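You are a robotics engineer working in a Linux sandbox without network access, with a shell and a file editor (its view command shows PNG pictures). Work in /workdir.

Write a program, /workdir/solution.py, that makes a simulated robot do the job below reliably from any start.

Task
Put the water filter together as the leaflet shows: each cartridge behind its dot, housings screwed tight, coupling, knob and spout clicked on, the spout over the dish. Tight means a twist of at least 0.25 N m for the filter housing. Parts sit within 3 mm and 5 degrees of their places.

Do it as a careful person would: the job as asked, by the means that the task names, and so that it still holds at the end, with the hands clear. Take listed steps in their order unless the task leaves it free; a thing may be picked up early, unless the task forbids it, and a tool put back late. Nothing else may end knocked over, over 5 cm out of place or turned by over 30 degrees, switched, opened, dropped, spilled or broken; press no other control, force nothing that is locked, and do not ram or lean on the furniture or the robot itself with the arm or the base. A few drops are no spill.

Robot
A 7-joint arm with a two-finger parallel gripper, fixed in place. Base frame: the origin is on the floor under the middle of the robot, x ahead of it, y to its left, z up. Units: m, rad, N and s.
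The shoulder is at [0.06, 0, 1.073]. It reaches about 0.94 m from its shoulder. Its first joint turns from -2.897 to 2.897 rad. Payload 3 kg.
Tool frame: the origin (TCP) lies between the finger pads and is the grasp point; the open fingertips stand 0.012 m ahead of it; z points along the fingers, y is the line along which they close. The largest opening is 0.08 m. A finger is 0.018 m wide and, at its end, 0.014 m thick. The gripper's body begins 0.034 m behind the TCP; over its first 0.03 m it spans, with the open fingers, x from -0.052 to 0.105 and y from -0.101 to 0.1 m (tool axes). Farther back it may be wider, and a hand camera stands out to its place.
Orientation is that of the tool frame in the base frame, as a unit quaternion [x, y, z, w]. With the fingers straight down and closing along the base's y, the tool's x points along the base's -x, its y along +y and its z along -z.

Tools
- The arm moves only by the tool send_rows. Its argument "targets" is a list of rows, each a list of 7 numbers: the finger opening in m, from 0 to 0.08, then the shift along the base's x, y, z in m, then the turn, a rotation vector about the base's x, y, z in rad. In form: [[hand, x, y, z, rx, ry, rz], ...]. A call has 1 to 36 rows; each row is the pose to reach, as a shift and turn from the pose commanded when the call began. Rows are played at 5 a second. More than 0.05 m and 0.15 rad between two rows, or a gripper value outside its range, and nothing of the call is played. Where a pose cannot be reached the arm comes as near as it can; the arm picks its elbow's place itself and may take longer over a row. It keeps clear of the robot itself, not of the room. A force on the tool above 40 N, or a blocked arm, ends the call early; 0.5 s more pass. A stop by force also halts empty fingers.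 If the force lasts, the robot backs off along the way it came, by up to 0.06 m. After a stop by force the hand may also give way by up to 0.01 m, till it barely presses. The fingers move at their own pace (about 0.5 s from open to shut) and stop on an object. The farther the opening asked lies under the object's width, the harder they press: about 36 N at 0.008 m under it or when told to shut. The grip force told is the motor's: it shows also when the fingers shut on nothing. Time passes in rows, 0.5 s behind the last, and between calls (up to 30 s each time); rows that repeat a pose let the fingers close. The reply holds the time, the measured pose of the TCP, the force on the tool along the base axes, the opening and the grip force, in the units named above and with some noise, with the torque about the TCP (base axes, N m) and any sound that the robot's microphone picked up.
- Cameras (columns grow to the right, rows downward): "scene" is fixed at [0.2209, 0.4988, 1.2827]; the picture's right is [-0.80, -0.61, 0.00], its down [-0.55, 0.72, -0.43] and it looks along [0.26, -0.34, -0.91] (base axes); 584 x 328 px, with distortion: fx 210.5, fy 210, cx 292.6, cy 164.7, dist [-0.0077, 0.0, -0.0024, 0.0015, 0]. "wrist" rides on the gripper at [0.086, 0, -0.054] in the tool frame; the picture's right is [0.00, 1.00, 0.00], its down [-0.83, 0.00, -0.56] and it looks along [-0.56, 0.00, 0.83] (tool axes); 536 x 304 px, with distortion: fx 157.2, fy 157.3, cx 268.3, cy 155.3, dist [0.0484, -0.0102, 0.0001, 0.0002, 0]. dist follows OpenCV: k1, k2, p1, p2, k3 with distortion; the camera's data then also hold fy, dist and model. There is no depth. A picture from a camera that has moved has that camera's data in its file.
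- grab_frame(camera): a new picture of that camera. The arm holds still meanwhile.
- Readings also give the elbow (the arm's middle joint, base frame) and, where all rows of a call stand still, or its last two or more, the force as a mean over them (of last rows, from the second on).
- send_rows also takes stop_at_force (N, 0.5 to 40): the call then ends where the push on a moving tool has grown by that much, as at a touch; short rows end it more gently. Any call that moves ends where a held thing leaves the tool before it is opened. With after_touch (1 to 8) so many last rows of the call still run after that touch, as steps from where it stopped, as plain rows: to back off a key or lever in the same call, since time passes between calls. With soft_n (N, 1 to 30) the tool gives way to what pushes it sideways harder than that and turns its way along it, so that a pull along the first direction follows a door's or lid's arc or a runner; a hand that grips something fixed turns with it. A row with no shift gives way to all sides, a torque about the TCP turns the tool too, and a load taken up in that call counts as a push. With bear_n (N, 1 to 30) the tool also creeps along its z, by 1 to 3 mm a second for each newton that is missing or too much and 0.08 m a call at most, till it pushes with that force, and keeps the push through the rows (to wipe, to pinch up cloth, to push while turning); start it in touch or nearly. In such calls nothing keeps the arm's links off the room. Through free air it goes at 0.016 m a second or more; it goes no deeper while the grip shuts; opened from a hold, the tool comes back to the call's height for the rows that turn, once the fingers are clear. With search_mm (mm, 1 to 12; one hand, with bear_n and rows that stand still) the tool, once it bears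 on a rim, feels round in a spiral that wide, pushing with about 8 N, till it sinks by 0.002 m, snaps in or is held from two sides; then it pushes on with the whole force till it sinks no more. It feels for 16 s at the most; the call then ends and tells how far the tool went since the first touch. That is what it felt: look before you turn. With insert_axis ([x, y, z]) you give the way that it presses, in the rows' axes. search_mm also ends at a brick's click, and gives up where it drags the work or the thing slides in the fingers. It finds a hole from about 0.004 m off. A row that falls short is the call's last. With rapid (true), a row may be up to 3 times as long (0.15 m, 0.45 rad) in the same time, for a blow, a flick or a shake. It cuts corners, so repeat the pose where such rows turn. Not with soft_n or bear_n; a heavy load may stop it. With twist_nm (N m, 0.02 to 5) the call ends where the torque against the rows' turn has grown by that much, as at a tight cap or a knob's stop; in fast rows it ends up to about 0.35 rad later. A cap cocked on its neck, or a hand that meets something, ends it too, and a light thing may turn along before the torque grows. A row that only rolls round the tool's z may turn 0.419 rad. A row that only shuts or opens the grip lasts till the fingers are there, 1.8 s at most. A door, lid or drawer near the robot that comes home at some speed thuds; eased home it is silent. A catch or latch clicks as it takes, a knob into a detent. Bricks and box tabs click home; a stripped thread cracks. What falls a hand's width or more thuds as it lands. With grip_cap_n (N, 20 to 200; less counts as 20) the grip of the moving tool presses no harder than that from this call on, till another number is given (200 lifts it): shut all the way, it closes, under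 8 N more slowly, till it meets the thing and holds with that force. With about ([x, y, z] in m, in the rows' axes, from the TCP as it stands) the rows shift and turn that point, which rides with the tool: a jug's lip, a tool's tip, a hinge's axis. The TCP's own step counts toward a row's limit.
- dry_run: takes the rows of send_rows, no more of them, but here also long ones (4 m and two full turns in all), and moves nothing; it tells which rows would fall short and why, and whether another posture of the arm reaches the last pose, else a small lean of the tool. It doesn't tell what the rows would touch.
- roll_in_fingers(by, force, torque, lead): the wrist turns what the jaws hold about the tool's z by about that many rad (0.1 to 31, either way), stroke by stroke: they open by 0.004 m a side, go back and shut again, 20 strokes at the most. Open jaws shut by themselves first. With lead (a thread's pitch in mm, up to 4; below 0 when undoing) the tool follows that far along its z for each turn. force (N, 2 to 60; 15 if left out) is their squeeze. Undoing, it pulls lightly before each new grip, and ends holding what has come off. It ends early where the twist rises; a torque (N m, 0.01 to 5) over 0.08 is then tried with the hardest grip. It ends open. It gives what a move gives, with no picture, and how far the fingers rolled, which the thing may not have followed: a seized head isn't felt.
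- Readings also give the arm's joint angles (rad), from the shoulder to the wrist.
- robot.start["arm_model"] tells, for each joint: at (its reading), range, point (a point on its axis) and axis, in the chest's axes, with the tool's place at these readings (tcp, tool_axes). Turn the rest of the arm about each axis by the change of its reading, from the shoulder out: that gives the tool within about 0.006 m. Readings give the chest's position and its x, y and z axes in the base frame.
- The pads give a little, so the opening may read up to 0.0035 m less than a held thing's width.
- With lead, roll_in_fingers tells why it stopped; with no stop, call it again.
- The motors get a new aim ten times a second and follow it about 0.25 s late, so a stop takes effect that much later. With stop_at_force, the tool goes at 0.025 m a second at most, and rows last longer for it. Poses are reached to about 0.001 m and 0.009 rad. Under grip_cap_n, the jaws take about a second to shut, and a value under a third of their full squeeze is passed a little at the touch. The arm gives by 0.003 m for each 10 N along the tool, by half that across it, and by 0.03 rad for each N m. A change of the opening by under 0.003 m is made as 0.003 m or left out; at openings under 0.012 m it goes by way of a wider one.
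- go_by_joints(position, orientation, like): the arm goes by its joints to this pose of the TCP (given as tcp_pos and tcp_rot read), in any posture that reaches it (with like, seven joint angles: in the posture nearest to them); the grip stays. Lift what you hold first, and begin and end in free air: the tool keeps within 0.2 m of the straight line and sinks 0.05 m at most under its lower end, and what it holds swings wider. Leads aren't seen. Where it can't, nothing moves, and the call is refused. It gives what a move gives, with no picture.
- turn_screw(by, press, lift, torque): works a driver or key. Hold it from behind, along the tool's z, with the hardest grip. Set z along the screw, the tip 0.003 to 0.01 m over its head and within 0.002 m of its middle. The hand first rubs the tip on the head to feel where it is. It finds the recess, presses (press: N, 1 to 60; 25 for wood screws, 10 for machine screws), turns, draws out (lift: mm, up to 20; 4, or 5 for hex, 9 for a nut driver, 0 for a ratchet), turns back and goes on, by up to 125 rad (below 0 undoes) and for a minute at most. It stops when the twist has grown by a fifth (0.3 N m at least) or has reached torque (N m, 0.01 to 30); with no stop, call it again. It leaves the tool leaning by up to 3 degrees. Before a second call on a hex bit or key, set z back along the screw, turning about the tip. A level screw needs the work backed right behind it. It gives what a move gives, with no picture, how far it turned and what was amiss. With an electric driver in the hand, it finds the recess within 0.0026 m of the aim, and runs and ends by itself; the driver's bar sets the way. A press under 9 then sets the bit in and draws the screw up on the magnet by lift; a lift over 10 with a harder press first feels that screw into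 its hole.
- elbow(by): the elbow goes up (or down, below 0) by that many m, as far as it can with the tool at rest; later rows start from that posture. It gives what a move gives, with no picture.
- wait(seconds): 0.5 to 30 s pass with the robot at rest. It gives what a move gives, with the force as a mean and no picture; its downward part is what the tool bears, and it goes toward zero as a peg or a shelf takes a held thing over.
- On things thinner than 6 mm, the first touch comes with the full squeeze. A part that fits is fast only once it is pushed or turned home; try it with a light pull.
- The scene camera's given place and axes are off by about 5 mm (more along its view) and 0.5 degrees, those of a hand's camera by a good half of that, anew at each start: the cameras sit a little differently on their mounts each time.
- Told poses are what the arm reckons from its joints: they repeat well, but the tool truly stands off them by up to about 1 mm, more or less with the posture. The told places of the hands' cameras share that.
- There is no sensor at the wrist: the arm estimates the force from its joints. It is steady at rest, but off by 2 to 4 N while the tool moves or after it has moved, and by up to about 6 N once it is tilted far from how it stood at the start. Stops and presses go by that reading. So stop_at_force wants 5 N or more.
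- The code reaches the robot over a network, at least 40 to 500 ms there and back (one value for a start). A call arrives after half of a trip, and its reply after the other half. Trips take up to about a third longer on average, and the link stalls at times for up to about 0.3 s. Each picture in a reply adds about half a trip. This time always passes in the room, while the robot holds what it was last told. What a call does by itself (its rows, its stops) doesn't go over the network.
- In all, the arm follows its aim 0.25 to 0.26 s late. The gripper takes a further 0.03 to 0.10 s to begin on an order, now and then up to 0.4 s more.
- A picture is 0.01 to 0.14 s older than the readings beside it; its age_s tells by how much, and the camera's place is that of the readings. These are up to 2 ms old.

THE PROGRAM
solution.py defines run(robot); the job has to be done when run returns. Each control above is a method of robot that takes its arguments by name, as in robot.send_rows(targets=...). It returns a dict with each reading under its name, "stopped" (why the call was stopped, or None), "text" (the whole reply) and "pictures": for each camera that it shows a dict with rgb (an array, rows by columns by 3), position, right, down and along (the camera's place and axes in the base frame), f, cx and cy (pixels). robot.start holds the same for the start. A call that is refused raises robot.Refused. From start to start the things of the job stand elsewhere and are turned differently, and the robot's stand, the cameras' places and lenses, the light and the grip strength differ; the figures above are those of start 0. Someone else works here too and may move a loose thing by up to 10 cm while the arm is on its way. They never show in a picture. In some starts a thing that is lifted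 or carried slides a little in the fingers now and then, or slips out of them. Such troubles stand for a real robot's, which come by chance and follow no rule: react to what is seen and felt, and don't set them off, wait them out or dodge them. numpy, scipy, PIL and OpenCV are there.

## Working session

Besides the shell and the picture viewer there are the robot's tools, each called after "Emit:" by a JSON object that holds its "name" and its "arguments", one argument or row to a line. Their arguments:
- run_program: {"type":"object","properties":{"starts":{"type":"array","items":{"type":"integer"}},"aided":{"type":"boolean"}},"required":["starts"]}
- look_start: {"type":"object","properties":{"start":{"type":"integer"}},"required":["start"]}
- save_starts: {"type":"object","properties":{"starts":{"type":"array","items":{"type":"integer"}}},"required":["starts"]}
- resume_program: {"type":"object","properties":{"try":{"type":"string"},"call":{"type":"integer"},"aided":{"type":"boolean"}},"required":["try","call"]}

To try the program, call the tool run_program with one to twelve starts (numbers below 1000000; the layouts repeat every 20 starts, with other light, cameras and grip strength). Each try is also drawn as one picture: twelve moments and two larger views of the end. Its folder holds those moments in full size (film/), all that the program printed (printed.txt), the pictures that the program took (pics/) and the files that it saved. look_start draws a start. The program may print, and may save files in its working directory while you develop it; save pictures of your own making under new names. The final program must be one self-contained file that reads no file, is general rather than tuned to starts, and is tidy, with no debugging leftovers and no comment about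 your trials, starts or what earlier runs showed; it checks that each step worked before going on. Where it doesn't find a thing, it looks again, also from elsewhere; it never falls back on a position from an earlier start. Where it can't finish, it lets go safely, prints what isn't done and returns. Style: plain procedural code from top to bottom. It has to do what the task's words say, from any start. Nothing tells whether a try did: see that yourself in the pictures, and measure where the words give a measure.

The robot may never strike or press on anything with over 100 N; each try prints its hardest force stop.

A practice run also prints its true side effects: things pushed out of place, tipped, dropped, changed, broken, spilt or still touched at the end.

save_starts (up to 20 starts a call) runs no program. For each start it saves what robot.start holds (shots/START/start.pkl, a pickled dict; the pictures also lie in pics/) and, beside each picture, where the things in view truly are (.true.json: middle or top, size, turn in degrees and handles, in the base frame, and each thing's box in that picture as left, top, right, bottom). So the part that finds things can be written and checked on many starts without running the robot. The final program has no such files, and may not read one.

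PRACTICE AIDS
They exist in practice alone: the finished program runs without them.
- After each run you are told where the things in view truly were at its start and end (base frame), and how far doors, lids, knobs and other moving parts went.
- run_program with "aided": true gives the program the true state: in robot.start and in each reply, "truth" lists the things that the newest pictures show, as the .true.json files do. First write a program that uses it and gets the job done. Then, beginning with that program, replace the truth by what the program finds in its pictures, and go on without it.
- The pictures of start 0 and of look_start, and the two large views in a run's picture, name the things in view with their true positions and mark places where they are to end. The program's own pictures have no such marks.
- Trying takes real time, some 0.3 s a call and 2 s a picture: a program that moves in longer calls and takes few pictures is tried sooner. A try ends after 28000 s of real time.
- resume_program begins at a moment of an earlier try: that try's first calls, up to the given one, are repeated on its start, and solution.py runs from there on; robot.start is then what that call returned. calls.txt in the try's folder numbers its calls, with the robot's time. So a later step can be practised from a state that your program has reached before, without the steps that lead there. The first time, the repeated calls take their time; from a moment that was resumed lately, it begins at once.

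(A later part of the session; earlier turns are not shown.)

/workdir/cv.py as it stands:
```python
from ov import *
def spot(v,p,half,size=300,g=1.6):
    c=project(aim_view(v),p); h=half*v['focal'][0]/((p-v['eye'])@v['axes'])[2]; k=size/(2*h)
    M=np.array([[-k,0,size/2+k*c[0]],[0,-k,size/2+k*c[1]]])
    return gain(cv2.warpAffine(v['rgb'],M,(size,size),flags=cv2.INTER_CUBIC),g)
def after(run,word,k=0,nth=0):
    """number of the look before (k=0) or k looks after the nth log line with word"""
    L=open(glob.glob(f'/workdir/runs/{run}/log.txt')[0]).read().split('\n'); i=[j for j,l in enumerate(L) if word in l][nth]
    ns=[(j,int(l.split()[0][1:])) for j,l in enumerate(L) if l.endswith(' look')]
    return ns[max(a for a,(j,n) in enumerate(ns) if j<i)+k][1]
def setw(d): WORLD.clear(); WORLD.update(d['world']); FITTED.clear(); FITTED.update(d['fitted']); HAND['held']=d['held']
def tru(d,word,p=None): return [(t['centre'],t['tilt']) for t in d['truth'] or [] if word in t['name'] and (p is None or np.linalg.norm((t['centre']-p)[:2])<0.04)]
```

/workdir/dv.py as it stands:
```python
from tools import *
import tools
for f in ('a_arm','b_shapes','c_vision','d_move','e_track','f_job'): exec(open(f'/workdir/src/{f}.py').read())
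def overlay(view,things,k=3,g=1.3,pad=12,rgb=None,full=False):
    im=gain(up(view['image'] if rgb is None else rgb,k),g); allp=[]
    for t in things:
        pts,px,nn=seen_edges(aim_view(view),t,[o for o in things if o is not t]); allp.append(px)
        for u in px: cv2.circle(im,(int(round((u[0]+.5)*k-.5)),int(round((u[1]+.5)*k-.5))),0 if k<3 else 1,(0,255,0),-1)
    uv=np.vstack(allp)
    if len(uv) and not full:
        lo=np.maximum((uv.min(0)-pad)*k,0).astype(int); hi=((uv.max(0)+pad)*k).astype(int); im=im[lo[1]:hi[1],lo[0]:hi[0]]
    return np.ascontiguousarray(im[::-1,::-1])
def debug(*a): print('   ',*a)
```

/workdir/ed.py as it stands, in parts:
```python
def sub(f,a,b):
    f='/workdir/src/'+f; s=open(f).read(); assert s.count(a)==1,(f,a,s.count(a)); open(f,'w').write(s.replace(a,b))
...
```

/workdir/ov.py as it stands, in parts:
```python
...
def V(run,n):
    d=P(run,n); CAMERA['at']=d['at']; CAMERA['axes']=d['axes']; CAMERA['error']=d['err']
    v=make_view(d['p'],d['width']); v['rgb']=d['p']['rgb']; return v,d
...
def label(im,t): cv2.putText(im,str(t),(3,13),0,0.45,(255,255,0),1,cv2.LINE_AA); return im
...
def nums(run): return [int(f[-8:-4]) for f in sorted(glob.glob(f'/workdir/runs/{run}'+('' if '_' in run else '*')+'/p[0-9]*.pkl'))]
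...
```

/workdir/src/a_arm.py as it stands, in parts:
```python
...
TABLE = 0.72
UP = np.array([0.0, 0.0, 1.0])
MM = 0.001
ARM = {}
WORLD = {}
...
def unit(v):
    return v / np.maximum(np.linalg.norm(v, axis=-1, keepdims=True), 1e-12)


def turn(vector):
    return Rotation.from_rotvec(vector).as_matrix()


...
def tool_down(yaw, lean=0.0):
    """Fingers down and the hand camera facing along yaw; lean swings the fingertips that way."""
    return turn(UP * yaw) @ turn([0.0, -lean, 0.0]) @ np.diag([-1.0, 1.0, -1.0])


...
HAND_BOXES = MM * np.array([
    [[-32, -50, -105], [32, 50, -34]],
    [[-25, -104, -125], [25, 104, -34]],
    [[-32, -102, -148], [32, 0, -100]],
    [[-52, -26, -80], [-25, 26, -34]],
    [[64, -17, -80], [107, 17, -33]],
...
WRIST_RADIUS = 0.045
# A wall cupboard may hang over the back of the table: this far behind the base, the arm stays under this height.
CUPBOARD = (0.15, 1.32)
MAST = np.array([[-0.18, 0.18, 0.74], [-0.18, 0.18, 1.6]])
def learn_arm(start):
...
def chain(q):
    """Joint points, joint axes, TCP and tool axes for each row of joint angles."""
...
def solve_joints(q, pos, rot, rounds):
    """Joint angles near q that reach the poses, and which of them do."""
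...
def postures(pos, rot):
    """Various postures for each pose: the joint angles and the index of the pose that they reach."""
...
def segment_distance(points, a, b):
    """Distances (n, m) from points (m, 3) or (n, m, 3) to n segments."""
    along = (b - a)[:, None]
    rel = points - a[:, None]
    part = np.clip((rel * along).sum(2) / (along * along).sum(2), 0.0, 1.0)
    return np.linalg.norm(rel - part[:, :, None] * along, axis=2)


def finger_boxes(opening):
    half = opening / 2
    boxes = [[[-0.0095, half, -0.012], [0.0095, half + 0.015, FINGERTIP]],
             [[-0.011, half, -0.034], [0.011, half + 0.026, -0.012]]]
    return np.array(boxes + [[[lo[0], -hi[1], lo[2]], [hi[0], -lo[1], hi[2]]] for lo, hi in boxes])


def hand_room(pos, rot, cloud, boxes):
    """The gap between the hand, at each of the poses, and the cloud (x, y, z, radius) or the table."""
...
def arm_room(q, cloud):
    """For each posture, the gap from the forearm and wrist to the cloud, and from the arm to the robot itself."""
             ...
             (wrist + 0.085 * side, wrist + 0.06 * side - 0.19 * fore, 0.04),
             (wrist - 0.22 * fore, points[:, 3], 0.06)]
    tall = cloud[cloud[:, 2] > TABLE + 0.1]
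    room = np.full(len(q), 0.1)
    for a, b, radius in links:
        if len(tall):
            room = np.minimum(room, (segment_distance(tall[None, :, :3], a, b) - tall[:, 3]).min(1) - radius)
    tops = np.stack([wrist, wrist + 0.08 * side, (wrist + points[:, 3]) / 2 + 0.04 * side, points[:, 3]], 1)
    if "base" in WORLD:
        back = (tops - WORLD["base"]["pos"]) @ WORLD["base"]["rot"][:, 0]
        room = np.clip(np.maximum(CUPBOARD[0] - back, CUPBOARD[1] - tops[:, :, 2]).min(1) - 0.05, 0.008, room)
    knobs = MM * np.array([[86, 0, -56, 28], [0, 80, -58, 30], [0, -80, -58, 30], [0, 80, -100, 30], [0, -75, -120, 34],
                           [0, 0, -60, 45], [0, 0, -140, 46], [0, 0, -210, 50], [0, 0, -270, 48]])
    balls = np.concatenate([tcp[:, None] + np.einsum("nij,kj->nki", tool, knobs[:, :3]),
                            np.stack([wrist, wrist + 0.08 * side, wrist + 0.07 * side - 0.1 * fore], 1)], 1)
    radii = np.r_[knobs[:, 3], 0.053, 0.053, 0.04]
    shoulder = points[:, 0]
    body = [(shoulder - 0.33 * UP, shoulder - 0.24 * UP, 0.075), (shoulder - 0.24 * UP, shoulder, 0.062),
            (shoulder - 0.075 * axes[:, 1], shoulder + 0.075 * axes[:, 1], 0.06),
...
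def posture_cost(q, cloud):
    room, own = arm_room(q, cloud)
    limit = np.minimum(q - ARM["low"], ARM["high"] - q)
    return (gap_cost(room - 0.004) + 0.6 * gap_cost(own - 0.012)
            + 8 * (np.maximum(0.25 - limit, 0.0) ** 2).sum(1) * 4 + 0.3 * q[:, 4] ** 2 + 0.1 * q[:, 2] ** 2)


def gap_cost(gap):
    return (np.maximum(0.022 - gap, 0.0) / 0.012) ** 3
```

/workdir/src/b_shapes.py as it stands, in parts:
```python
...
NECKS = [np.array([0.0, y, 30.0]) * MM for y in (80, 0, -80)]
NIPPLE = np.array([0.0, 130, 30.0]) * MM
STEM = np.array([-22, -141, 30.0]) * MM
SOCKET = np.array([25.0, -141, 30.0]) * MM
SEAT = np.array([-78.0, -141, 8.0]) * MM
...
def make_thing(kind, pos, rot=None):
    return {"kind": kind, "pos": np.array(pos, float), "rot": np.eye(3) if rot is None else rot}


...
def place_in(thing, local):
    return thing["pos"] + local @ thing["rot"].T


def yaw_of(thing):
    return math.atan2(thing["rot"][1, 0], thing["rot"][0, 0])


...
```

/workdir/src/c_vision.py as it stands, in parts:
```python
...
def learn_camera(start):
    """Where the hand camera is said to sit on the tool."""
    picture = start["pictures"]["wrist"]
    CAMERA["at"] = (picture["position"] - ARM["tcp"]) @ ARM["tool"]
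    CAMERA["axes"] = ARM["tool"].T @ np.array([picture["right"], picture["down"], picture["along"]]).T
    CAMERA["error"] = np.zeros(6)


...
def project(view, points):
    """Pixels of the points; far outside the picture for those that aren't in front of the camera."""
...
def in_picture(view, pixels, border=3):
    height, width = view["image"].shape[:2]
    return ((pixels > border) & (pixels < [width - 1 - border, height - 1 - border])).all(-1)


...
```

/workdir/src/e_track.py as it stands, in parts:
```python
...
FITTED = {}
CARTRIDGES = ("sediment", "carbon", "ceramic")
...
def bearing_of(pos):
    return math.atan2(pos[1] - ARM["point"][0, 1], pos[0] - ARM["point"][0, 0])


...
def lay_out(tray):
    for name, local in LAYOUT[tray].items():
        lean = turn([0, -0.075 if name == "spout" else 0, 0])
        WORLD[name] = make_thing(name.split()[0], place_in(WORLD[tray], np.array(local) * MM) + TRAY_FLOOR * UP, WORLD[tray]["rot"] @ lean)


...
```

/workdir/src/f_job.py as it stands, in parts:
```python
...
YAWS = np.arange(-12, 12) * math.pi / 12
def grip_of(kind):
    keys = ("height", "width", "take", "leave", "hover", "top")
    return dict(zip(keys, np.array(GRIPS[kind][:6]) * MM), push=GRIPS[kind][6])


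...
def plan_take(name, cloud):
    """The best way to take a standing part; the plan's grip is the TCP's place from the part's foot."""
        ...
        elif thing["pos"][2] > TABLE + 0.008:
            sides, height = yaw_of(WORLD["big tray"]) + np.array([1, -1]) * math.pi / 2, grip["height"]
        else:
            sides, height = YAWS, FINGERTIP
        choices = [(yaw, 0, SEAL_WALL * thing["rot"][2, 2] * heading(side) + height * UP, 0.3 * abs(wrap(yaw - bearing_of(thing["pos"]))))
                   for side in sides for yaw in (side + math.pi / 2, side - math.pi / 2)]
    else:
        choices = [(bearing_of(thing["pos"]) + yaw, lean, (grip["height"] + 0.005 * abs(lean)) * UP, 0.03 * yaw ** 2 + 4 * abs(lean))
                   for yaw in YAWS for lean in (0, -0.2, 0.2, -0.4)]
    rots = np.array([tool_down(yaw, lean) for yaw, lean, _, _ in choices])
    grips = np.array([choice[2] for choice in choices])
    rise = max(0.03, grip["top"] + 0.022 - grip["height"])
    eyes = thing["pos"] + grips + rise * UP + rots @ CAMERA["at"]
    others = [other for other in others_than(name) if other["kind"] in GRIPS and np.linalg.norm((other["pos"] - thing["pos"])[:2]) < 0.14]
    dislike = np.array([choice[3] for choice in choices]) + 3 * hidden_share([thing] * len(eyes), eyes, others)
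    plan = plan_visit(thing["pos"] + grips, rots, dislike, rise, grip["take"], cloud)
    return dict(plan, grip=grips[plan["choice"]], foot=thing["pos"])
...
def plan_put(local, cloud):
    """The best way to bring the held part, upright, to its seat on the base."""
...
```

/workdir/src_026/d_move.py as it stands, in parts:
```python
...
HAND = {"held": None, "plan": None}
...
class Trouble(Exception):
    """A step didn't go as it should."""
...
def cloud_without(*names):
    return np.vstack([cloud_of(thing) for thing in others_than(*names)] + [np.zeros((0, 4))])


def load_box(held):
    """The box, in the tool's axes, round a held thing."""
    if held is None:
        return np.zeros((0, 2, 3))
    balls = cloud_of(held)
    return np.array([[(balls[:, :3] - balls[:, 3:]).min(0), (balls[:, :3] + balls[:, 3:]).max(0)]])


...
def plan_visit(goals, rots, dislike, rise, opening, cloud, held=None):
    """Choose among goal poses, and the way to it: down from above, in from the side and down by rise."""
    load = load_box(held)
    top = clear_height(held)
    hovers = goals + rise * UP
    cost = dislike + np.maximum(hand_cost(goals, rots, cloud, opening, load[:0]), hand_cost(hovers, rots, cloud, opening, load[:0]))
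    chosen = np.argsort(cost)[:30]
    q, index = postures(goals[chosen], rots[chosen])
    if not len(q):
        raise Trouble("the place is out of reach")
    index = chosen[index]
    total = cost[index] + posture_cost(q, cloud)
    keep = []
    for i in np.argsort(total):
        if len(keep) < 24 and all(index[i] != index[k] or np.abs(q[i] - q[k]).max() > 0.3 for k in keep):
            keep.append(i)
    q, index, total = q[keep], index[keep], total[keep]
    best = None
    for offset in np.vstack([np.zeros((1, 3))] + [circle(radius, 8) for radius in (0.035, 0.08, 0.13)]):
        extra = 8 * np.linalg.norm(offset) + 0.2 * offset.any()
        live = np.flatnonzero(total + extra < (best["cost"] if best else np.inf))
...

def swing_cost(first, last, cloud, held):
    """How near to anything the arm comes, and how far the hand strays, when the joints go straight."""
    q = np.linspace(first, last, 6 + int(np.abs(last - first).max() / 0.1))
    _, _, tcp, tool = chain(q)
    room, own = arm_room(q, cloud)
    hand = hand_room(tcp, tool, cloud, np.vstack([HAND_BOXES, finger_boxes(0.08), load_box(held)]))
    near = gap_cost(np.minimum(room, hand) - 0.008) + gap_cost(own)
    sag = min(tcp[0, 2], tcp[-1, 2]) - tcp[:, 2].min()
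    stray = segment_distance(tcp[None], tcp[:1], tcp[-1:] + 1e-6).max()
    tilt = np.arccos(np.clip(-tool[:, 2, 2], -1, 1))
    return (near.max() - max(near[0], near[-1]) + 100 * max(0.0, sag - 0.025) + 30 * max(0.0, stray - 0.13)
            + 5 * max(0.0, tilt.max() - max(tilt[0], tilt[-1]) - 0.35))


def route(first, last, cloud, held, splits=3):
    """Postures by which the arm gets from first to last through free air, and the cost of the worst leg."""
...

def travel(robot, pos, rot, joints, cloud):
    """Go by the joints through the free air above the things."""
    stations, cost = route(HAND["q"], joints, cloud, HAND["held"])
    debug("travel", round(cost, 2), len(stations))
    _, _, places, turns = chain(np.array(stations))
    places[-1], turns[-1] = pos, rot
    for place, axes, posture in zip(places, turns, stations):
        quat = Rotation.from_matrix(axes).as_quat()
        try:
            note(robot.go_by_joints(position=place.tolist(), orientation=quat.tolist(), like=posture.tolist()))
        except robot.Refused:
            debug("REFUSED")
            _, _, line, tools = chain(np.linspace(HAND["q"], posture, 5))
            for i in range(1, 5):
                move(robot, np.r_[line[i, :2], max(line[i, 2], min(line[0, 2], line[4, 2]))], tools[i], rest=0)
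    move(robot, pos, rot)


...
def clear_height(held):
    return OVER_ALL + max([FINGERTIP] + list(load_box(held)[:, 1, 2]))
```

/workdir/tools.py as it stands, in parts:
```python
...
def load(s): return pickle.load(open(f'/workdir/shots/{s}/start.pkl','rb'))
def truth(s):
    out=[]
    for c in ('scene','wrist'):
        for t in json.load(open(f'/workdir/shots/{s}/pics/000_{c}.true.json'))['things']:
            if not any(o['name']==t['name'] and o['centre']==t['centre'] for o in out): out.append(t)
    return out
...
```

View /workdir/v/a.png

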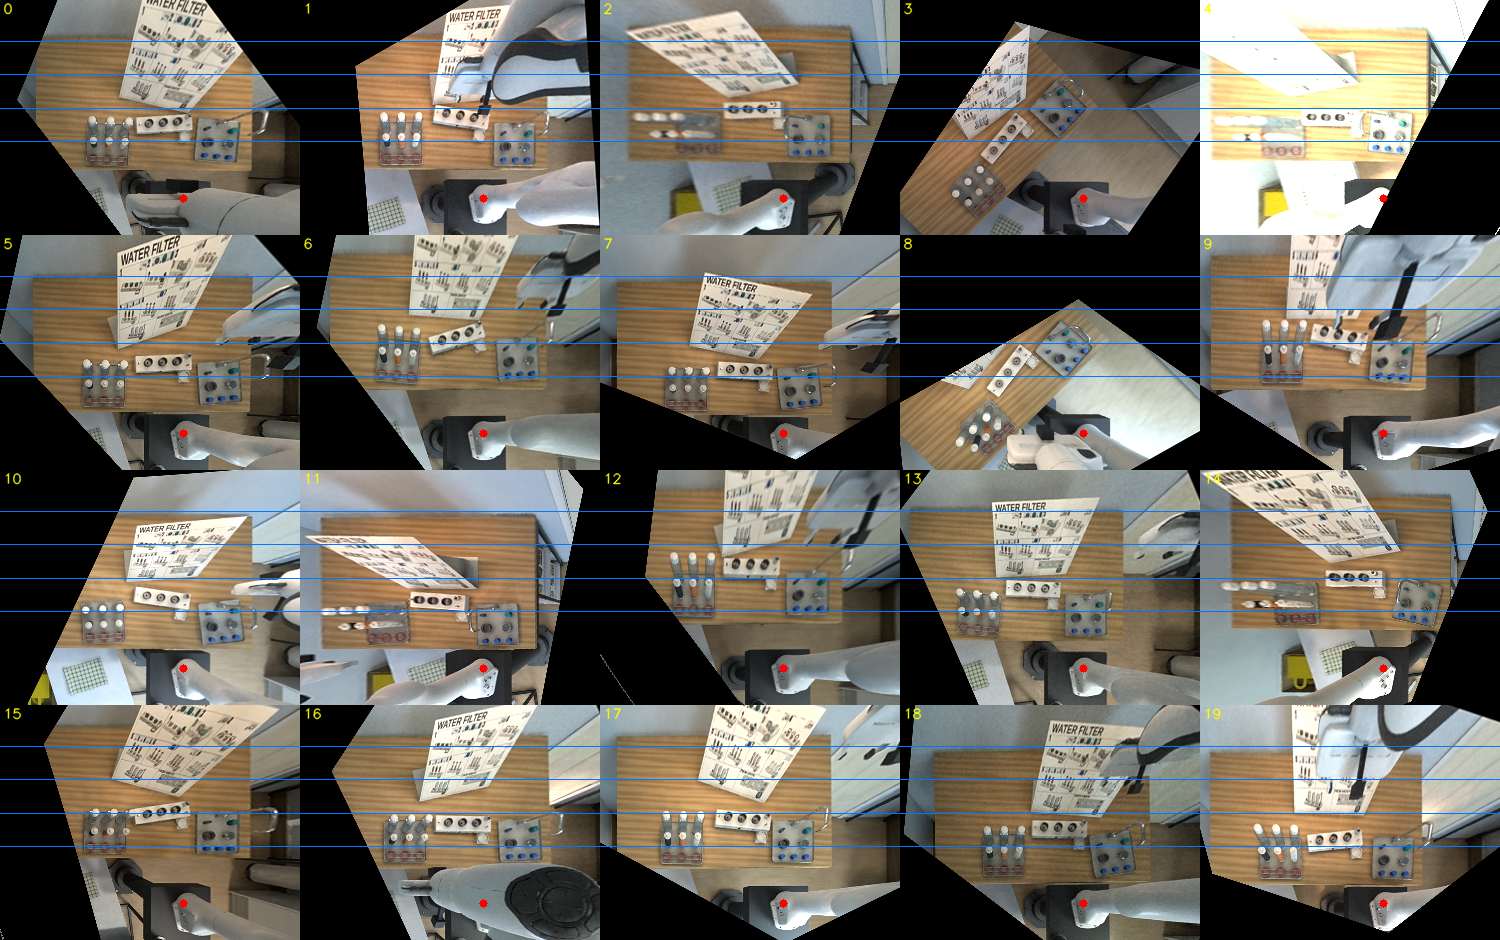

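```bash
cd /workdir
cat > rt.py <<'E'
from dv import *
import sys
def debug(*a): pass
def world(s):
    WORLD.clear(); FITTED.clear(); HAND.update(held=None,plan=None)
    st=load(s); learn_arm(st); learn_camera(st); T=truth(s)
    g=lambda n:[t for t in T if t['name']==n]
    b=g('water filter base')[0]; R=turn(UP*math.radians(b['yaw']+90))
    if R[0,0]<0: R=R@turn(UP*math.pi)
    WORLD['base']=make_thing('base',np.r_[b['centre'][:2],TABLE]+R@[0.0325,0.013,0],R)
    def tray(name,opts):
        for n,l in opts:
            if g(n):
                t=g(n); y=math.radians(t[0]['yaw']); y=(y-yaw_of(WORLD['base'])+math.pi/4)%(math.pi/2)-math.pi/4+yaw_of(WORLD['base']); r=turn(UP*y)
                if len(t) in (1,3) and (len(t)==3)==(n in('filter housing','housing seal','cartridge cap')):
                    WORLD[name]=make_thing('tray',np.r_[np.mean([u['centre'][:2] for u in t],0),TABLE]-r@np.array(l)*MM,r); lay_out(name); return
        raise Exception(name)
    tray('big tray',[('filter housing',(75,0,0)),('housing seal',(-85,0,0))])
    tray('small tray',[('drip dish',(-15,60,0)),('inlet coupling',(63,75,0)),('drip grille',(-15,-60,0)),('cartridge cap',(-91,0,0))])
    WORLD['leaflet']=make_thing('leaflet',place_in(WORLD['base'],np.array([0.11,0,0])),R)
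    return st
def steps():
    st=[("dish", SEAT), ("knob", STEM), ("coupling", NIPPLE), ("grille", SEAT + 0.014 * UP)]
    st+=[(f"seal {i + 1}", neck) for i, neck in enumerate(NECKS)]+[(n,NECKS[i]) for i,n in enumerate(CARTRIDGES)]
    st+=[(f"cap {i + 1}", neck + 0.092 * UP) for i, neck in enumerate(NECKS)]+[(f"housing {i + 1}", neck + 0.0035 * UP) for i, neck in enumerate(NECKS[::-1])]
    return st+[("spout", SOCKET)]
def one(s):
    try: st=world(s)
    except Exception as e: return f'{s} no world {e}'
    a,b=WORLD['big tray']['pos'],WORLD['small tray']['pos']; back=unit(np.cross(a-b,UP)); mid=(a+b)/2
    q=postures(np.array([b+0.26*UP]),tool_down(bearing_of(b))[None])[0]; q=q[posture_cost(q,cloud_without()).argmin()]
    o=[]; worst=(-1,''); n=0
    def go(plan,tag):
        nonlocal q,worst,n
        sts,c=route(q,plan['joints'],cloud_without(),HAND['held']); n+=len(sts)
        path=np.vstack([np.linspace(x,y,15) for x,y in zip([q]+sts,sts)]); P_,A,tcp,_=chain(path)
        pts=np.stack([P_[:,5],P_[:,5]+0.08*A[:,5],P_[:,6],P_[:,3]],1); bk=np.where(pts[:,:,2]+0.055>1.32,(pts-mid)@back+0.055,-1).max()
        if bk>worst[0]: worst=(round(bk,2),tag)
        if c>0.6 or plan['cost']>3 or len(sts)>3 or abs(plan['final'][4])>1 or tcp[:,2].max()>1.16: o.append(f"{tag}:p{plan['cost']:.1f} r{c:.1f} n{len(sts)} q5 {plan['final'][4]:.1f} z{tcp[:,2].max():.2f}")
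        q=plan['joints']
    for name,local in steps():
        p=plan_take(name,cloud_without(name)); go(p,'t-'+name)
        th=WORLD.pop(name); HAND['held']=dict(make_thing(th['kind'],(th['pos']-p['goal'])@p['rot'],p['rot'].T@th['rot']),name=name)
        top=np.r_[p['top'][:2],clear_height(HAND['held'])]; q=solve_joints(q[None],top[None],p['rot'][None],15)[0][0]
        p=plan_put(local,cloud_without()); go(p,'p-'+name)
        HAND['held']=None; WORLD[name]=make_thing(th['kind'],place_in(WORLD['base'],local),WORLD['base']['rot']); FITTED[name]=local
        top=np.r_[p['top'][:2],clear_height(None)]; q=solve_joints(q[None],top[None],p['rot'][None],15)[0][0]
    return f"{s} base{(WORLD['base']['pos']-mid)@back:.2f} legs{n} back{worst} "+'; '.join(o)
if __name__=='__main__':
    from multiprocessing import Pool
    for r in Pool(8).map(one,[int(x) for x in sys.argv[1:]] or range(20)): print(r)
E
nproc; time OMP_NUM_THREADS=1 OPENBLAS_NUM_THREADS=1 python rt.py
```

```text
2multiprocessing.pool.RemoteTraceback: 
"""
Traceback (most recent call last):
  File "/workdir/rt.py", line 42, in one
    p=plan_take(name,cloud_without(name)); go(p,'t-'+name)
  File "<string>", line 58, in plan_take
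  File "<string>", line 98, in plan_visit
dv.Trouble: the place is out of reach
"""

The above exception was the direct cause of the following exception:

Traceback (most recent call last):
  File "/workdir/rt.py", line 51, in <module>
    for r in Pool(8).map(one,[int(x) for x in sys.argv[1:]] or range(20)): print(r)
             ~~~~~~~~~~~^^^^^^^^^^^^^^^^^^^^^^^^^^^^^^^^^^^^^^^^^^^^^^^^^
dv.Trouble: the place is out of reach

real	3m25.562s
user	5m38.066s
sys	0m8.924s
```

```bash
cd /workdir && python - <<'E'
import re
s=open('rt.py').read()
s=s.replace("if __name__","def safe(s):\n    try: return one(s)\n    except Trouble as e: return f'{s} {e} '+str([np.round(WORLD[n]['pos'][:2],2) for n in ('base','big tray','small tray')])+str(list(FITTED)[-1:])\nif __name__").replace("Pool(8).map(one,","Pool(2).imap(safe,").replace("print(r)","print(r,flush=True)")
open('rt.py','w').write(s)
E
time OMP_NUM_THREADS=1 OPENBLAS_NUM_THREADS=1 python rt.py
```

```text
0 base0.11 legs34 back(np.float64(0.11), 'p-housing 3') 
1 base0.15 legs41 back(np.float64(0.24), 'p-spout') p-dish:p0.8 r0.0 n4 q5 -0.5 z1.01; t-cap 1:p3.7 r0.0 n1 q5 -1.1 z0.97; t-cap 2:p2.3 r0.0 n1 q5 -1.0 z0.98
2 base0.14 legs34 back(np.float64(0.14), 'p-spout') 
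3 base0.10 legs34 back(np.float64(0.11), 'p-spout') 
4 base0.10 legs34 back(np.float64(0.11), 'p-housing 2') t-cap 1:p1.5 r0.0 n1 q5 1.2 z0.98; t-cap 2:p2.2 r0.0 n1 q5 1.3 z1.01
5 base0.12 legs44 back(np.float64(0.31), 't-dish') t-dish:p3.7 r0.0 n3 q5 0.6 z1.24; p-dish:p4.2 r0.0 n3 q5 -0.3 z1.01; t-cap 1:p4.0 r0.0 n4 q5 1.4 z1.00; t-cap 2:p2.2 r0.0 n1 q5 -1.1 z0.98
6 base0.12 legs35 back(np.float64(0.15), 'p-spout') 
7 base0.10 legs37 back(np.float64(0.13), 'p-housing 3') t-dish:p5.4 r0.0 n1 q5 -1.2 z0.99; t-cap 1:p106.3 r0.0 n1 q5 1.6 z0.97; t-cap 2:p5.8 r0.0 n2 q5 2.0 z1.00; t-cap 3:p3.2 r0.0 n1 q5 -1.4 z0.96
8 base0.15 legs35 back(np.float64(0.17), 'p-spout') 
9 the place is out of reach [array([0.61, 0.3 ]), array([0.49, 0.62]), array([ 0.49, -0.03])]['housing 2']
10 base0.15 legs44 back(np.float64(0.3), 't-dish') t-dish:p4.3 r0.6 n4 q5 1.9 z1.37; t-cap 1:p4.4 r0.0 n3 q5 1.5 z0.95; t-cap 2:p2.3 r0.0 n1 q5 -1.2 z0.98
11 base0.14 legs39 back(np.float64(0.27), 't-dish') t-dish:p8.0 r0.0 n4 q5 1.8 z1.11; t-knob:p0.9 r0.0 n1 q5 -1.0 z1.01; t-cap 1:p26.9 r0.0 n1 q5 2.4 z0.97; t-cap 2:p12.8 r0.0 n1 q5 2.5 z0.97; t-cap 3:p4.4 r0.0 n1 q5 -1.4 z0.96
12 base0.14 legs34 back(np.float64(0.13), 'p-spout') 
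13 base0.15 legs39 back(np.float64(0.27), 't-dish') t-dish:p2.7 r0.0 n3 q5 0.7 z1.24; t-cap 1:p4.5 r0.0 n1 q5 1.4 z0.96; t-cap 2:p12.5 r0.0 n2 q5 1.9 z1.00; t-cap 3:p3.5 r0.0 n1 q5 -1.2 z0.99
14 base0.14 legs34 back(np.float64(0.13), 'p-spout') 
15 base0.11 legs34 back(np.float64(0.13), 'p-spout') 
16 base0.10 legs34 back(np.float64(0.1), 'p-housing 3') 
17 base0.12 legs37 back(np.float64(0.13), 'p-housing 2') t-cap 2:p2.8 r0.0 n1 q5 -1.2 z1.00; t-cap 3:p1.6 r0.0 n1 q5 -1.2 z0.99
18 base0.15 legs40 back(np.float64(0.14), 'p-housing 3') t-dish:p4.7 r0.0 n3 q5 1.9 z1.03; t-cap 1:p5.4 r0.2 n2 q5 1.6 z1.00; t-cap 2:p3.5 r0.0 n1 q5 1.0 z0.98
19 base0.10 legs35 back(np.float64(0.13), 'p-housing 3') t-dish:p4.8 r0.0 n1 q5 -1.0 z0.99; t-knob:p0.9 r0.0 n1 q5 -1.0 z0.96; t-grille:p3.0 r0.0 n1 q5 1.2 z0.97; t-cap 1:p105.8 r0.0 n1 q5 1.4 z0.95; t-cap 2:p14.5 r0.0 n1 q5 2.5 z0.98; t-cap 3:p5.2 r0.0 n1 q5 2.2 z0.96
real	3m15.191s
user	5m10.300s
sys	0m7.925s
```

```bash
cd /workdir && cat ed.py && rm -rf src_029 && cp -r src src_029 && cat > t.py <<'E'
from ed import *
sub('a_arm','''# A wall cupboard may hang over the back of the table: this far behind the base, the arm stays under this height.
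CUPBOARD = (0.15, 1.32)''','''# A wall cupboard may hang over the back of the table: this far behind the trays, the arm stays under this height.
CUPBOARD = (0.26, 1.32)''')
sub('a_arm','''    if "base" in WORLD:
        back = (tops - WORLD["base"]["pos"]) @ WORLD["base"]["rot"][:, 0]
        room = np.clip(np.maximum(CUPBOARD[0] - back, CUPBOARD[1] - tops[:, :, 2]).min(1) - 0.05, 0.008, room)''',
'''    if "small tray" in WORLD:
        left, right = WORLD["big tray"]["pos"], WORLD["small tray"]["pos"]
        back = (tops - right) @ unit(np.cross(left - right, UP))
        room = np.minimum(room, np.maximum(CUPBOARD[0] - back, CUPBOARD[1] - tops[:, :, 2]).min(1).clip(0.05) - 0.05)''')
sub('a_arm','0.3 * q[:, 4] ** 2 + 0.1 * q[:, 2] ** 2','0.6 * q[:, 4] ** 2 + 0.15 * q[:, 2] ** 2')
between('d_move','    chosen = np.argsort(cost)[:30]','    keep = []','''    q, index, total = np.zeros((0, 7)), np.zeros(0, int), np.zeros(0)
    for batch in np.array_split(np.argsort(cost), 1 + len(cost) // 25):
        if len(total) and cost[batch[0]] > min(total.min() + 0.5, 40):
            break
        found, which = postures(goals[batch], rots[batch])
        if len(found):
            q, index = np.vstack([q, found]), np.r_[index, batch[which]]
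            total = np.r_[total, cost[batch[which]] + posture_cost(found, cloud)]
    if not len(q):
        raise Trouble("the place is out of reach")
''')
between('d_move','def swing_cost','def travel','''def nearness(q, cloud, held):
    """For each posture, the cost of the nearest gap round the arm, the hand and its load."""
    _, _, tcp, tool = chain(q)
    room, own = arm_room(q, cloud)
    hand = hand_room(tcp, tool, cloud, np.vstack([HAND_BOXES, finger_boxes(0.08), load_box(held)]))
    return gap_cost(np.minimum(room, hand) - 0.008) + gap_cost(own)


def swing_cost(first, last, cloud, held):
    """How near to anything the arm comes, and how far the hand strays, when the joints go straight."""
    q = np.linspace(first, last, 6 + int(np.abs(last - first).max() / 0.1))
    _, _, tcp, tool = chain(q)
    near = nearness(q, cloud, held)
    sag = min(tcp[0, 2], tcp[-1, 2]) - tcp[:, 2].min()
    stray = segment_distance(tcp[None], tcp[:1], tcp[-1:] + 1e-6).max()
    tilt = np.arccos(np.clip(-tool[:, 2, 2], -1, 1))
    return (near.max() - max(near[0], near[-1]) + 100 * max(0.0, sag - 0.025) + 30 * max(0.0, stray - 0.13)
            + 5 * max(0.0, tilt.max() - max(tilt[0], tilt[-1]) - 0.35))


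def route(first, last, cloud, held, splits=3):
    """Postures by which the arm gets from first to last through free air, and the cost of the worst leg."""
    direct = swing_cost(first, last, cloud, held)
    if direct < 0.4 or not splits:
        return [last], direct
    between = (first + last) / 2
    _, _, tcp, tool = chain(np.array([first, last, between]))
    out = (tcp - ARM["point"][0]) * [1, 1, 0]
    reach, height = np.linalg.norm(out[:2], axis=1).mean(), tcp[:2, 2].max()
    ways = [unit(unit(out[0]) + unit(out[1])), unit(out[2])]
    vias = np.array([ARM["point"][0] * [1, 1, 0] + (reach + more) * way + min(height + lift, max(height, 1.13)) * UP
                     for way in ways for more in (0.0, -0.07, 0.07, 0.15) for lift in (0.0, 0.05, 0.13)])
    level = tool_down(math.atan2(-tool[2, 0, 1], tool[2, 1, 1]), np.arcsin(tool[:2, 2, 0]).mean() * -1)
    q, good = solve_joints(np.tile(between, (len(vias), 1)), vias, np.tile(level, (len(vias), 1, 1)), 20)
    near = nearness(q, cloud, held)
    good &= near < nearness(np.array([first, last]), cloud, held).max() + 0.1
    if not good.any():
        return [last], direct
    q = q[good]
    own = posture_cost(q, cloud) + 0.3 * np.abs(q - between).sum(1) + near[good]
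    shortlist = np.argsort(own)[:8]
    best = min(shortlist, key=lambda i: own[i] + swing_cost(first, q[i], cloud, held) + swing_cost(q[i], last, cloud, held))
    (there, cost), (on, more) = route(first, q[best], cloud, held, splits - 1), route(q[best], last, cloud, held, splits - 1)
    return (there + on, max(cost, more)) if max(cost, more) < direct else ([last], direct)


''')
sub('f_job','for yaw in YAWS for lean in (0, -0.2, 0.2, -0.4)]','for yaw in YAWS for lean in (0, -0.2, 0.2, -0.4, 0.4, -0.55)]')
E
python t.py && sed -i 's/ q5 {plan/ ln{-math.asin(plan["rot"][2,0]):.1f} q5 {plan/; s/round(bk,2)/float(round(bk,2))/' rt.py && time OMP_NUM_THREADS=1 OPENBLAS_NUM_THREADS=1 python rt.py 1 5 7 9 10 11 13 18 19 4
```

```text
def sub(f,a,b):
    f='/workdir/src/'+f; s=open(f).read(); assert s.count(a)==1,(f,a,s.count(a)); open(f,'w').write(s.replace(a,b))
def between(f,a,b,new):
    f='/workdir/src/'+f; s=open(f).read(); i=s.index(a); j=s.index(b,i+1) if b else len(s); open(f,'w').write(s[:i]+new+s[j:])Traceback (most recent call last):
  File "/workdir/t.py", line 2, in <module>
    sub('a_arm','''# A wall cupboard may hang over the back of the table: this far behind the base, the arm stays under this height.
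    ~~~^^^^^^^^^^^^^^^^^^^^^^^^^^^^^^^^^^^^^^^^^^^^^^^^^^^^^^^^^^^^^^^^^^^^^^^^^^^^^^^^^^^^^^^^^^^^^^^^^^^^^^^^^^^^^^^^^^^^^^^^^^^^^
    CUPBOARD = (0.15, 1.32)''','''# A wall cupboard may hang over the back of the table: this far behind the trays, the arm stays under this height.
    ^^^^^^^^^^^^^^^^^^^^^^^^^^^^^^^^^^^^^^^^^^^^^^^^^^^^^^^^^^^^^^^^^^^^^^^^^^^^^^^^^^^^^^^^^^^^^^^^^^^^^^^^^^^^^^^^^^^^^^^^^^^^^^^^^^^^^^^^^^^^^^^^
    CUPBOARD = (0.26, 1.32)''')
    ^^^^^^^^^^^^^^^^^^^^^^^^^^^
  File "/workdir/ed.py", line 2, in sub
    f='/workdir/src/'+f; s=open(f).read(); assert s.count(a)==1,(f,a,s.count(a)); open(f,'w').write(s.replace(a,b))
                           ~~~~^^^
FileNotFoundError: [Errno 2] No such file or directory: '/workdir/src/a_arm'
```

```bash
cd /workdir && sed -i "s#f='/workdir/src/'+f;#f='/workdir/src/'+f.replace('.py','')+'.py';#" ed.py && python t.py && sed -i 's/ q5 {plan/ ln{-math.asin(plan["rot"][2,0]):.1f} q5 {plan/; s/round(bk,2)/float(round(bk,2))/' rt.py && time OMP_NUM_THREADS=1 OPENBLAS_NUM_THREADS=1 python rt.py 1 5 7 9 10 11 13 18 19 4
```

```text
1 base0.15 legs38 back(0.15, 'p-spout') t-dish:p3.3 r0.0 n3 ln0.2 q5 0.6 z0.98; t-cap 1:p4.1 r0.0 n1 ln-0.2 q5 0.9 z0.98; t-cap 2:p2.7 r0.0 n1 ln-0.0 q5 1.0 z0.99
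5 base0.12 legs48 back(0.25, 'p-dish') t-dish:p4.1 r1.8 n4 ln0.2 q5 0.6 z1.13; p-dish:p3.0 r0.8 n4 ln0.2 q5 0.9 z1.13; p-grille:p3.0 r0.0 n1 ln0.2 q5 0.9 z0.96; t-cap 1:p5.0 r0.0 n4 ln-0.2 q5 1.4 z0.95; t-cap 2:p2.6 r0.0 n1 ln-0.0 q5 1.1 z0.98; p-spout:p0.0 r4.5 n4 ln-0.0 q5 0.0 z1.13
7 base0.10 legs38 back(0.13, 'p-housing 3') t-dish:p5.5 r0.0 n1 ln-0.6 q5 -0.8 z0.98; p-dish:p5.9 r0.0 n1 ln-0.5 q5 1.8 z0.97; p-grille:p3.2 r0.0 n1 ln0.2 q5 -0.7 z0.99; t-cap 1:p107.4 r0.0 n1 ln-0.2 q5 1.6 z0.97; t-cap 2:p8.0 r0.0 n3 ln-0.0 q5 2.0 z1.00; t-cap 3:p3.5 r0.0 n1 ln-0.2 q5 -0.9 z0.96
9 base0.13 legs34 back(0.14, 'p-housing 2') 
10 base0.15 legs46 back(0.24, 't-dish') t-dish:p4.7 r0.0 n4 ln0.2 q5 0.5 z1.13; p-dish:p3.1 r0.0 n3 ln0.2 q5 -0.7 z0.96; t-cap 1:p5.5 r0.0 n3 ln-0.2 q5 1.5 z0.95; p-spout:p0.0 r5.3 n4 ln0.0 q5 0.0 z1.13
11 base0.14 legs38 back(0.16, 'p-spout') t-dish:p4.5 r0.0 n1 ln-0.6 q5 -0.8 z0.99; p-dish:p4.0 r0.0 n2 ln-0.6 q5 0.3 z1.02; t-grille:p3.1 r0.0 n1 ln0.4 q5 0.1 z0.96; p-grille:p3.6 r0.0 n1 ln0.4 q5 -0.5 z0.96; t-cap 1:p37.3 r0.0 n1 ln-0.0 q5 2.4 z0.97; t-cap 2:p97.3 r0.2 n2 ln0.2 q5 2.5 z0.97; t-cap 3:p3.5 r0.0 n1 ln-0.6 q5 0.2 z0.95
13 base0.15 legs40 back(0.21, 't-dish') t-dish:p3.1 r0.0 n4 ln0.2 q5 0.7 z1.13; t-cap 1:p5.3 r0.0 n1 ln-0.2 q5 1.1 z0.96; t-cap 2:p14.6 r0.0 n2 ln-0.0 q5 1.9 z1.00; t-cap 3:p3.3 r0.0 n1 ln-0.4 q5 -0.2 z0.97
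18 base0.15 legs40 back(0.16, 't-dish') t-dish:p6.0 r3.3 n2 ln0.2 q5 0.6 z1.11; t-cap 1:p6.7 r0.0 n3 ln-0.2 q5 1.5 z1.00; t-cap 2:p4.2 r0.0 n1 ln-0.0 q5 1.0 z0.98
19 base0.10 legs39 back(0.2, 't-cap 2') t-dish:p4.8 r0.0 n1 ln-0.6 q5 -0.3 z0.98; p-dish:p3.6 r0.0 n3 ln-0.6 q5 0.3 z1.03; t-grille:p3.3 r0.1 n1 ln-0.6 q5 0.2 z0.95; p-grille:p4.2 r0.0 n1 ln-0.6 q5 -0.4 z1.00; t-cap 1:p6.7 r0.0 n1 ln-0.6 q5 -0.9 z0.95; t-cap 2:p109.2 r0.0 n2 ln0.2 q5 2.6 z1.09; t-cap 3:p4.0 r0.0 n1 ln-0.6 q5 0.2 z0.95
4 base0.10 legs34 back(0.11, 'p-housing 2') 
real	2m14.616s
user	3m47.606s
sys	0m3.677s
```

```bash
cd /workdir && cat > t.py <<'E'
from rt import *
import dv
for s,name in ((7,'cap 1'),(11,'cap 2'),(19,'cap 2'),(10,'dish'),(11,'dish')):
    world(s)
    if s==7: print(ARM['low'],ARM['high'])
    gone=['dish','knob','coupling','grille']+['cap 1']*(name=='cap 2') if name!='dish' else []
    for n in gone: WORLD.pop(n)
    th=WORLD[name]; cloud=cloud_without(name); g=grip_of(th['kind'])
    print(s,name,np.round(th['pos'],3),'r',round(np.linalg.norm(th['pos'][:2]-[0.06,0]),3),'bear',round(bearing_of(th['pos']),2),'tray',round(yaw_of(WORLD['small tray']),2))
    C=[(y,l) for y in YAWS for l in (0,-0.2,0.2,-0.4,0.4,-0.55,-0.7)]
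    rots=np.array([tool_down(bearing_of(th['pos'])+y,l) for y,l in C]); goals=np.tile(th['pos']+g['height']*UP,(len(C),1))
    hb=np.minimum(hand_room(goals,rots,cloud,HAND_BOXES),hand_room(goals+0.03*UP,rots,cloud,HAND_BOXES)); fb=hand_room(goals,rots,cloud,finger_boxes(g['take']))
    q,i=postures(goals,rots); room,own=arm_room(q,cloud); lim=np.minimum(q-ARM['low'],ARM['high']-q).min(1)
    m=np.minimum.reduce([hb[i],room,own,lim/8]); seen_=set()
    for k in np.argsort(-m):
        if i[k] in seen_: continue
        seen_.add(i[k]); print('  ',np.round(C[i[k]],2),'hand %.0f fing %.0f room %.0f own %.0f lim %.2f'%(hb[i[k]]*1e3,fb[i[k]]*1e3,room[k]*1e3,own[k]*1e3,lim[k]),np.round(q[k],1))
        if len(seen_)>5: break
E
python t.py
```

```text
[-2.86234 -1.72788 -2.86234  0.10472 -2.86234 -0.57596 -3.64774] [2.86234 1.72788 2.86234 3.03687 2.86234 3.12414 2.07694]
7 cap 1 [ 0.242 -0.033  0.724] r 0.185 bear -0.18 tray 0.1
   [-1.05 -0.2 ] hand 23 fing -3 room 32 own 27 lim 0.14 [-0.5  0.4  0.5  2.9  1.9  0.  -0.7]
   [0.79 0.2 ] hand 20 fing 6 room 18 own 18 lim 0.13 [-0.1  0.3 -0.   2.9  2.6  0.3 -3.3]
   [ 2.36 -0.2 ] hand 16 fing -2 room 44 own 18 lim 0.12 [-0.3  0.3  0.   2.9 -2.6  0.3  0.2]
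   [-0.79 -0.2 ] hand 23 fing -2 room 45 own 40 lim 0.10 [-0.3  0.3  0.4  2.9  1.7  0.  -0.7]
   [ 1.31 -0.55] hand 12 fing -1 room 67 own 21 lim 0.09 [-0.7  0.4  0.6  2.9 -1.5  0.7  0.2]
   [-1.31 -0.2 ] hand 13 fing -3 room 15 own 11 lim 0.16 [-0.5  0.4  0.4  2.9  2.1  0.1 -0.7]
11 cap 2 [ 0.235 -0.083  0.724] r 0.194 bear -0.44 tray 0.03
   [0.79 0.2 ] hand 25 fing 11 room 31 own 25 lim 0.13 [-0.2  0.3 -0.1  2.9  2.5  0.3 -3.2]
   [ 2.62 -0.2 ] hand 26 fing -4 room 62 own 19 lim 0.11 [-1.1  0.3  0.4  2.9 -2.6  0.3 -0.3]
   [0.52 0.2 ] hand 25 fing 13 room 30 own 14 lim 0.11 [ 0.2  0.3 -0.4  2.9  2.6  0.3 -2.8]
   [1.05 0.2 ] hand 25 fing 5 room 25 own 12 lim 0.11 [ 0.1  0.3 -0.3  2.9  2.3  0.3 -3.2]
   [-2.09 -0.2 ] hand 20 fing 5 room 28 own 12 lim 0.15 [-0.4  0.3  0.1  2.9  2.4  0.2 -0.3]
   [-1.57 -0.4 ] hand 11 fing -3 room 37 own 11 lim 0.09 [-1.   0.3  0.5  2.9  1.8  0.3 -0.3]
19 cap 2 [ 0.244 -0.057  0.724] r 0.193 bear -0.3 tray -0.03
   [-2.36  0.  ] hand 17 fing 5 room 55 own 42 lim 0.18 [-0.9  0.4  0.2  2.9 -2.3  0.1 -2. ]
   [ 2.36 -0.2 ] hand 23 fing -4 room 43 own 24 lim 0.13 [-0.5  0.3  0.1  2.9 -2.5  0.3  0.1]
   [0.79 0.2 ] hand 25 fing 7 room 27 own 24 lim 0.13 [-0.1  0.3 -0.1  2.9  2.5  0.3 -3.2]
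   [ 2.62 -0.2 ] hand 33 fing 1 room 51 own 26 lim 0.12 [-0.8  0.3  0.3  2.9 -2.6  0.3 -0.2]
   [0.52 0.2 ] hand 25 fing 12 room 29 own 17 lim 0.11 [ 0.2  0.3 -0.3  2.9  2.6  0.3 -2.9]
   [1.05 0.2 ] hand 25 fing 1 room 24 own 11 lim 0.15 [-0.4  0.3  0.1  2.9  2.5  0.2 -3.5]
10 dish [ 0.317 -0.148  0.724] r 0.297 bear -0.52 tray 0.12
   [-0.79  0.2 ] hand 15 fing 11 room 68 own 92 lim 0.28 [ 0.9  0.7 -0.9  2.8  2.   0.4 -0.5]
   [-1.05  0.2 ] hand 14 fing 10 room 66 own 40 lim 0.12 [ 0.4  0.5 -0.9  2.9 -0.8 -0.3  1.9]
   [0.  0.2] hand 13 fing 15 room 58 own 62 lim 0.24 [ 1.2 -0.7 -2.2  2.8 -2.1  0.5  1.5]
   [-2.88 -0.4 ] hand 12 fing 11 room 80 own 37 lim 0.20 [-2.3  1.   0.9  2.8 -2.5  0.6 -2. ]
   [-0.52  0.2 ] hand 12 fing 13 room 68 own 81 lim 0.26 [ 1.   0.8 -0.9  2.8  2.1  0.4 -0.8]
   [ 1.57 -0.55] hand 9 fing 14 room 61 own 95 lim 0.29 [-0.4  0.3 -0.   2.7 -1.3  0.6 -0.1]
11 dish [ 0.309 -0.02   0.724] r 0.25 bear -0.08 tray 0.03
   [-1.31  0.2 ] hand 15 fing 11 room 68 own 65 lim 0.19 [ 1.4  0.7 -0.8  2.9  1.9  0.3  0.2]
   [-1.57  0.2 ] hand 14 fing 9 room 66 own 65 lim 0.18 [-1.8 -0.7  2.4  2.9  1.8  0.3  0.5]
   [-0.52  0.2 ] hand 13 fing 15 room 64 own 36 lim 0.15 [ 1.6  0.8 -0.9  2.9  2.2  0.5 -0.8]
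   [-1.05  0.2 ] hand 12 fing 13 room 68 own 59 lim 0.18 [-1.6 -0.7  2.3  2.9  2.   0.4 -0.2]
   [ 1.05 -0.55] hand 9 fing 14 room 76 own 100 lim 0.17 [ 0.9  0.4 -0.7  2.9 -0.3  0.4 -0.4]
   [-1.83  0.2 ] hand 9 fing 9 room 63 own 73 lim 0.18 [ 1.4  0.6 -0.8  2.9  1.6  0.3  0.9]
```

```bash
cd /workdir && cat > t.py <<'E'
from cv import *
ims=[]
r='029_start8'
n0=after(r,'spout slipped',0)
for n in [k for k in nums(r) if k>=n0-8][:8]:
    v,d=V(r,n); t=d['world']['small tray']
    ims.append(label(spot(v,place_in(t,np.array([0.06,0,0.03])),0.15,380,1.5),n))
for r in ('029_start1','029_start2'):
  for n in nums(r)[-4:]:
    v,d=V(r,n); t=d['world']['small tray']; p=place_in(t,np.array([0.104,0,0.015]))
    if in_picture(v,project(v,p)) and len(ims)<12: ims.append(label(spot(v,p,0.04,380,1.5),n))
out(ims,4)
E
python t.py
```

```text
(no output)
```

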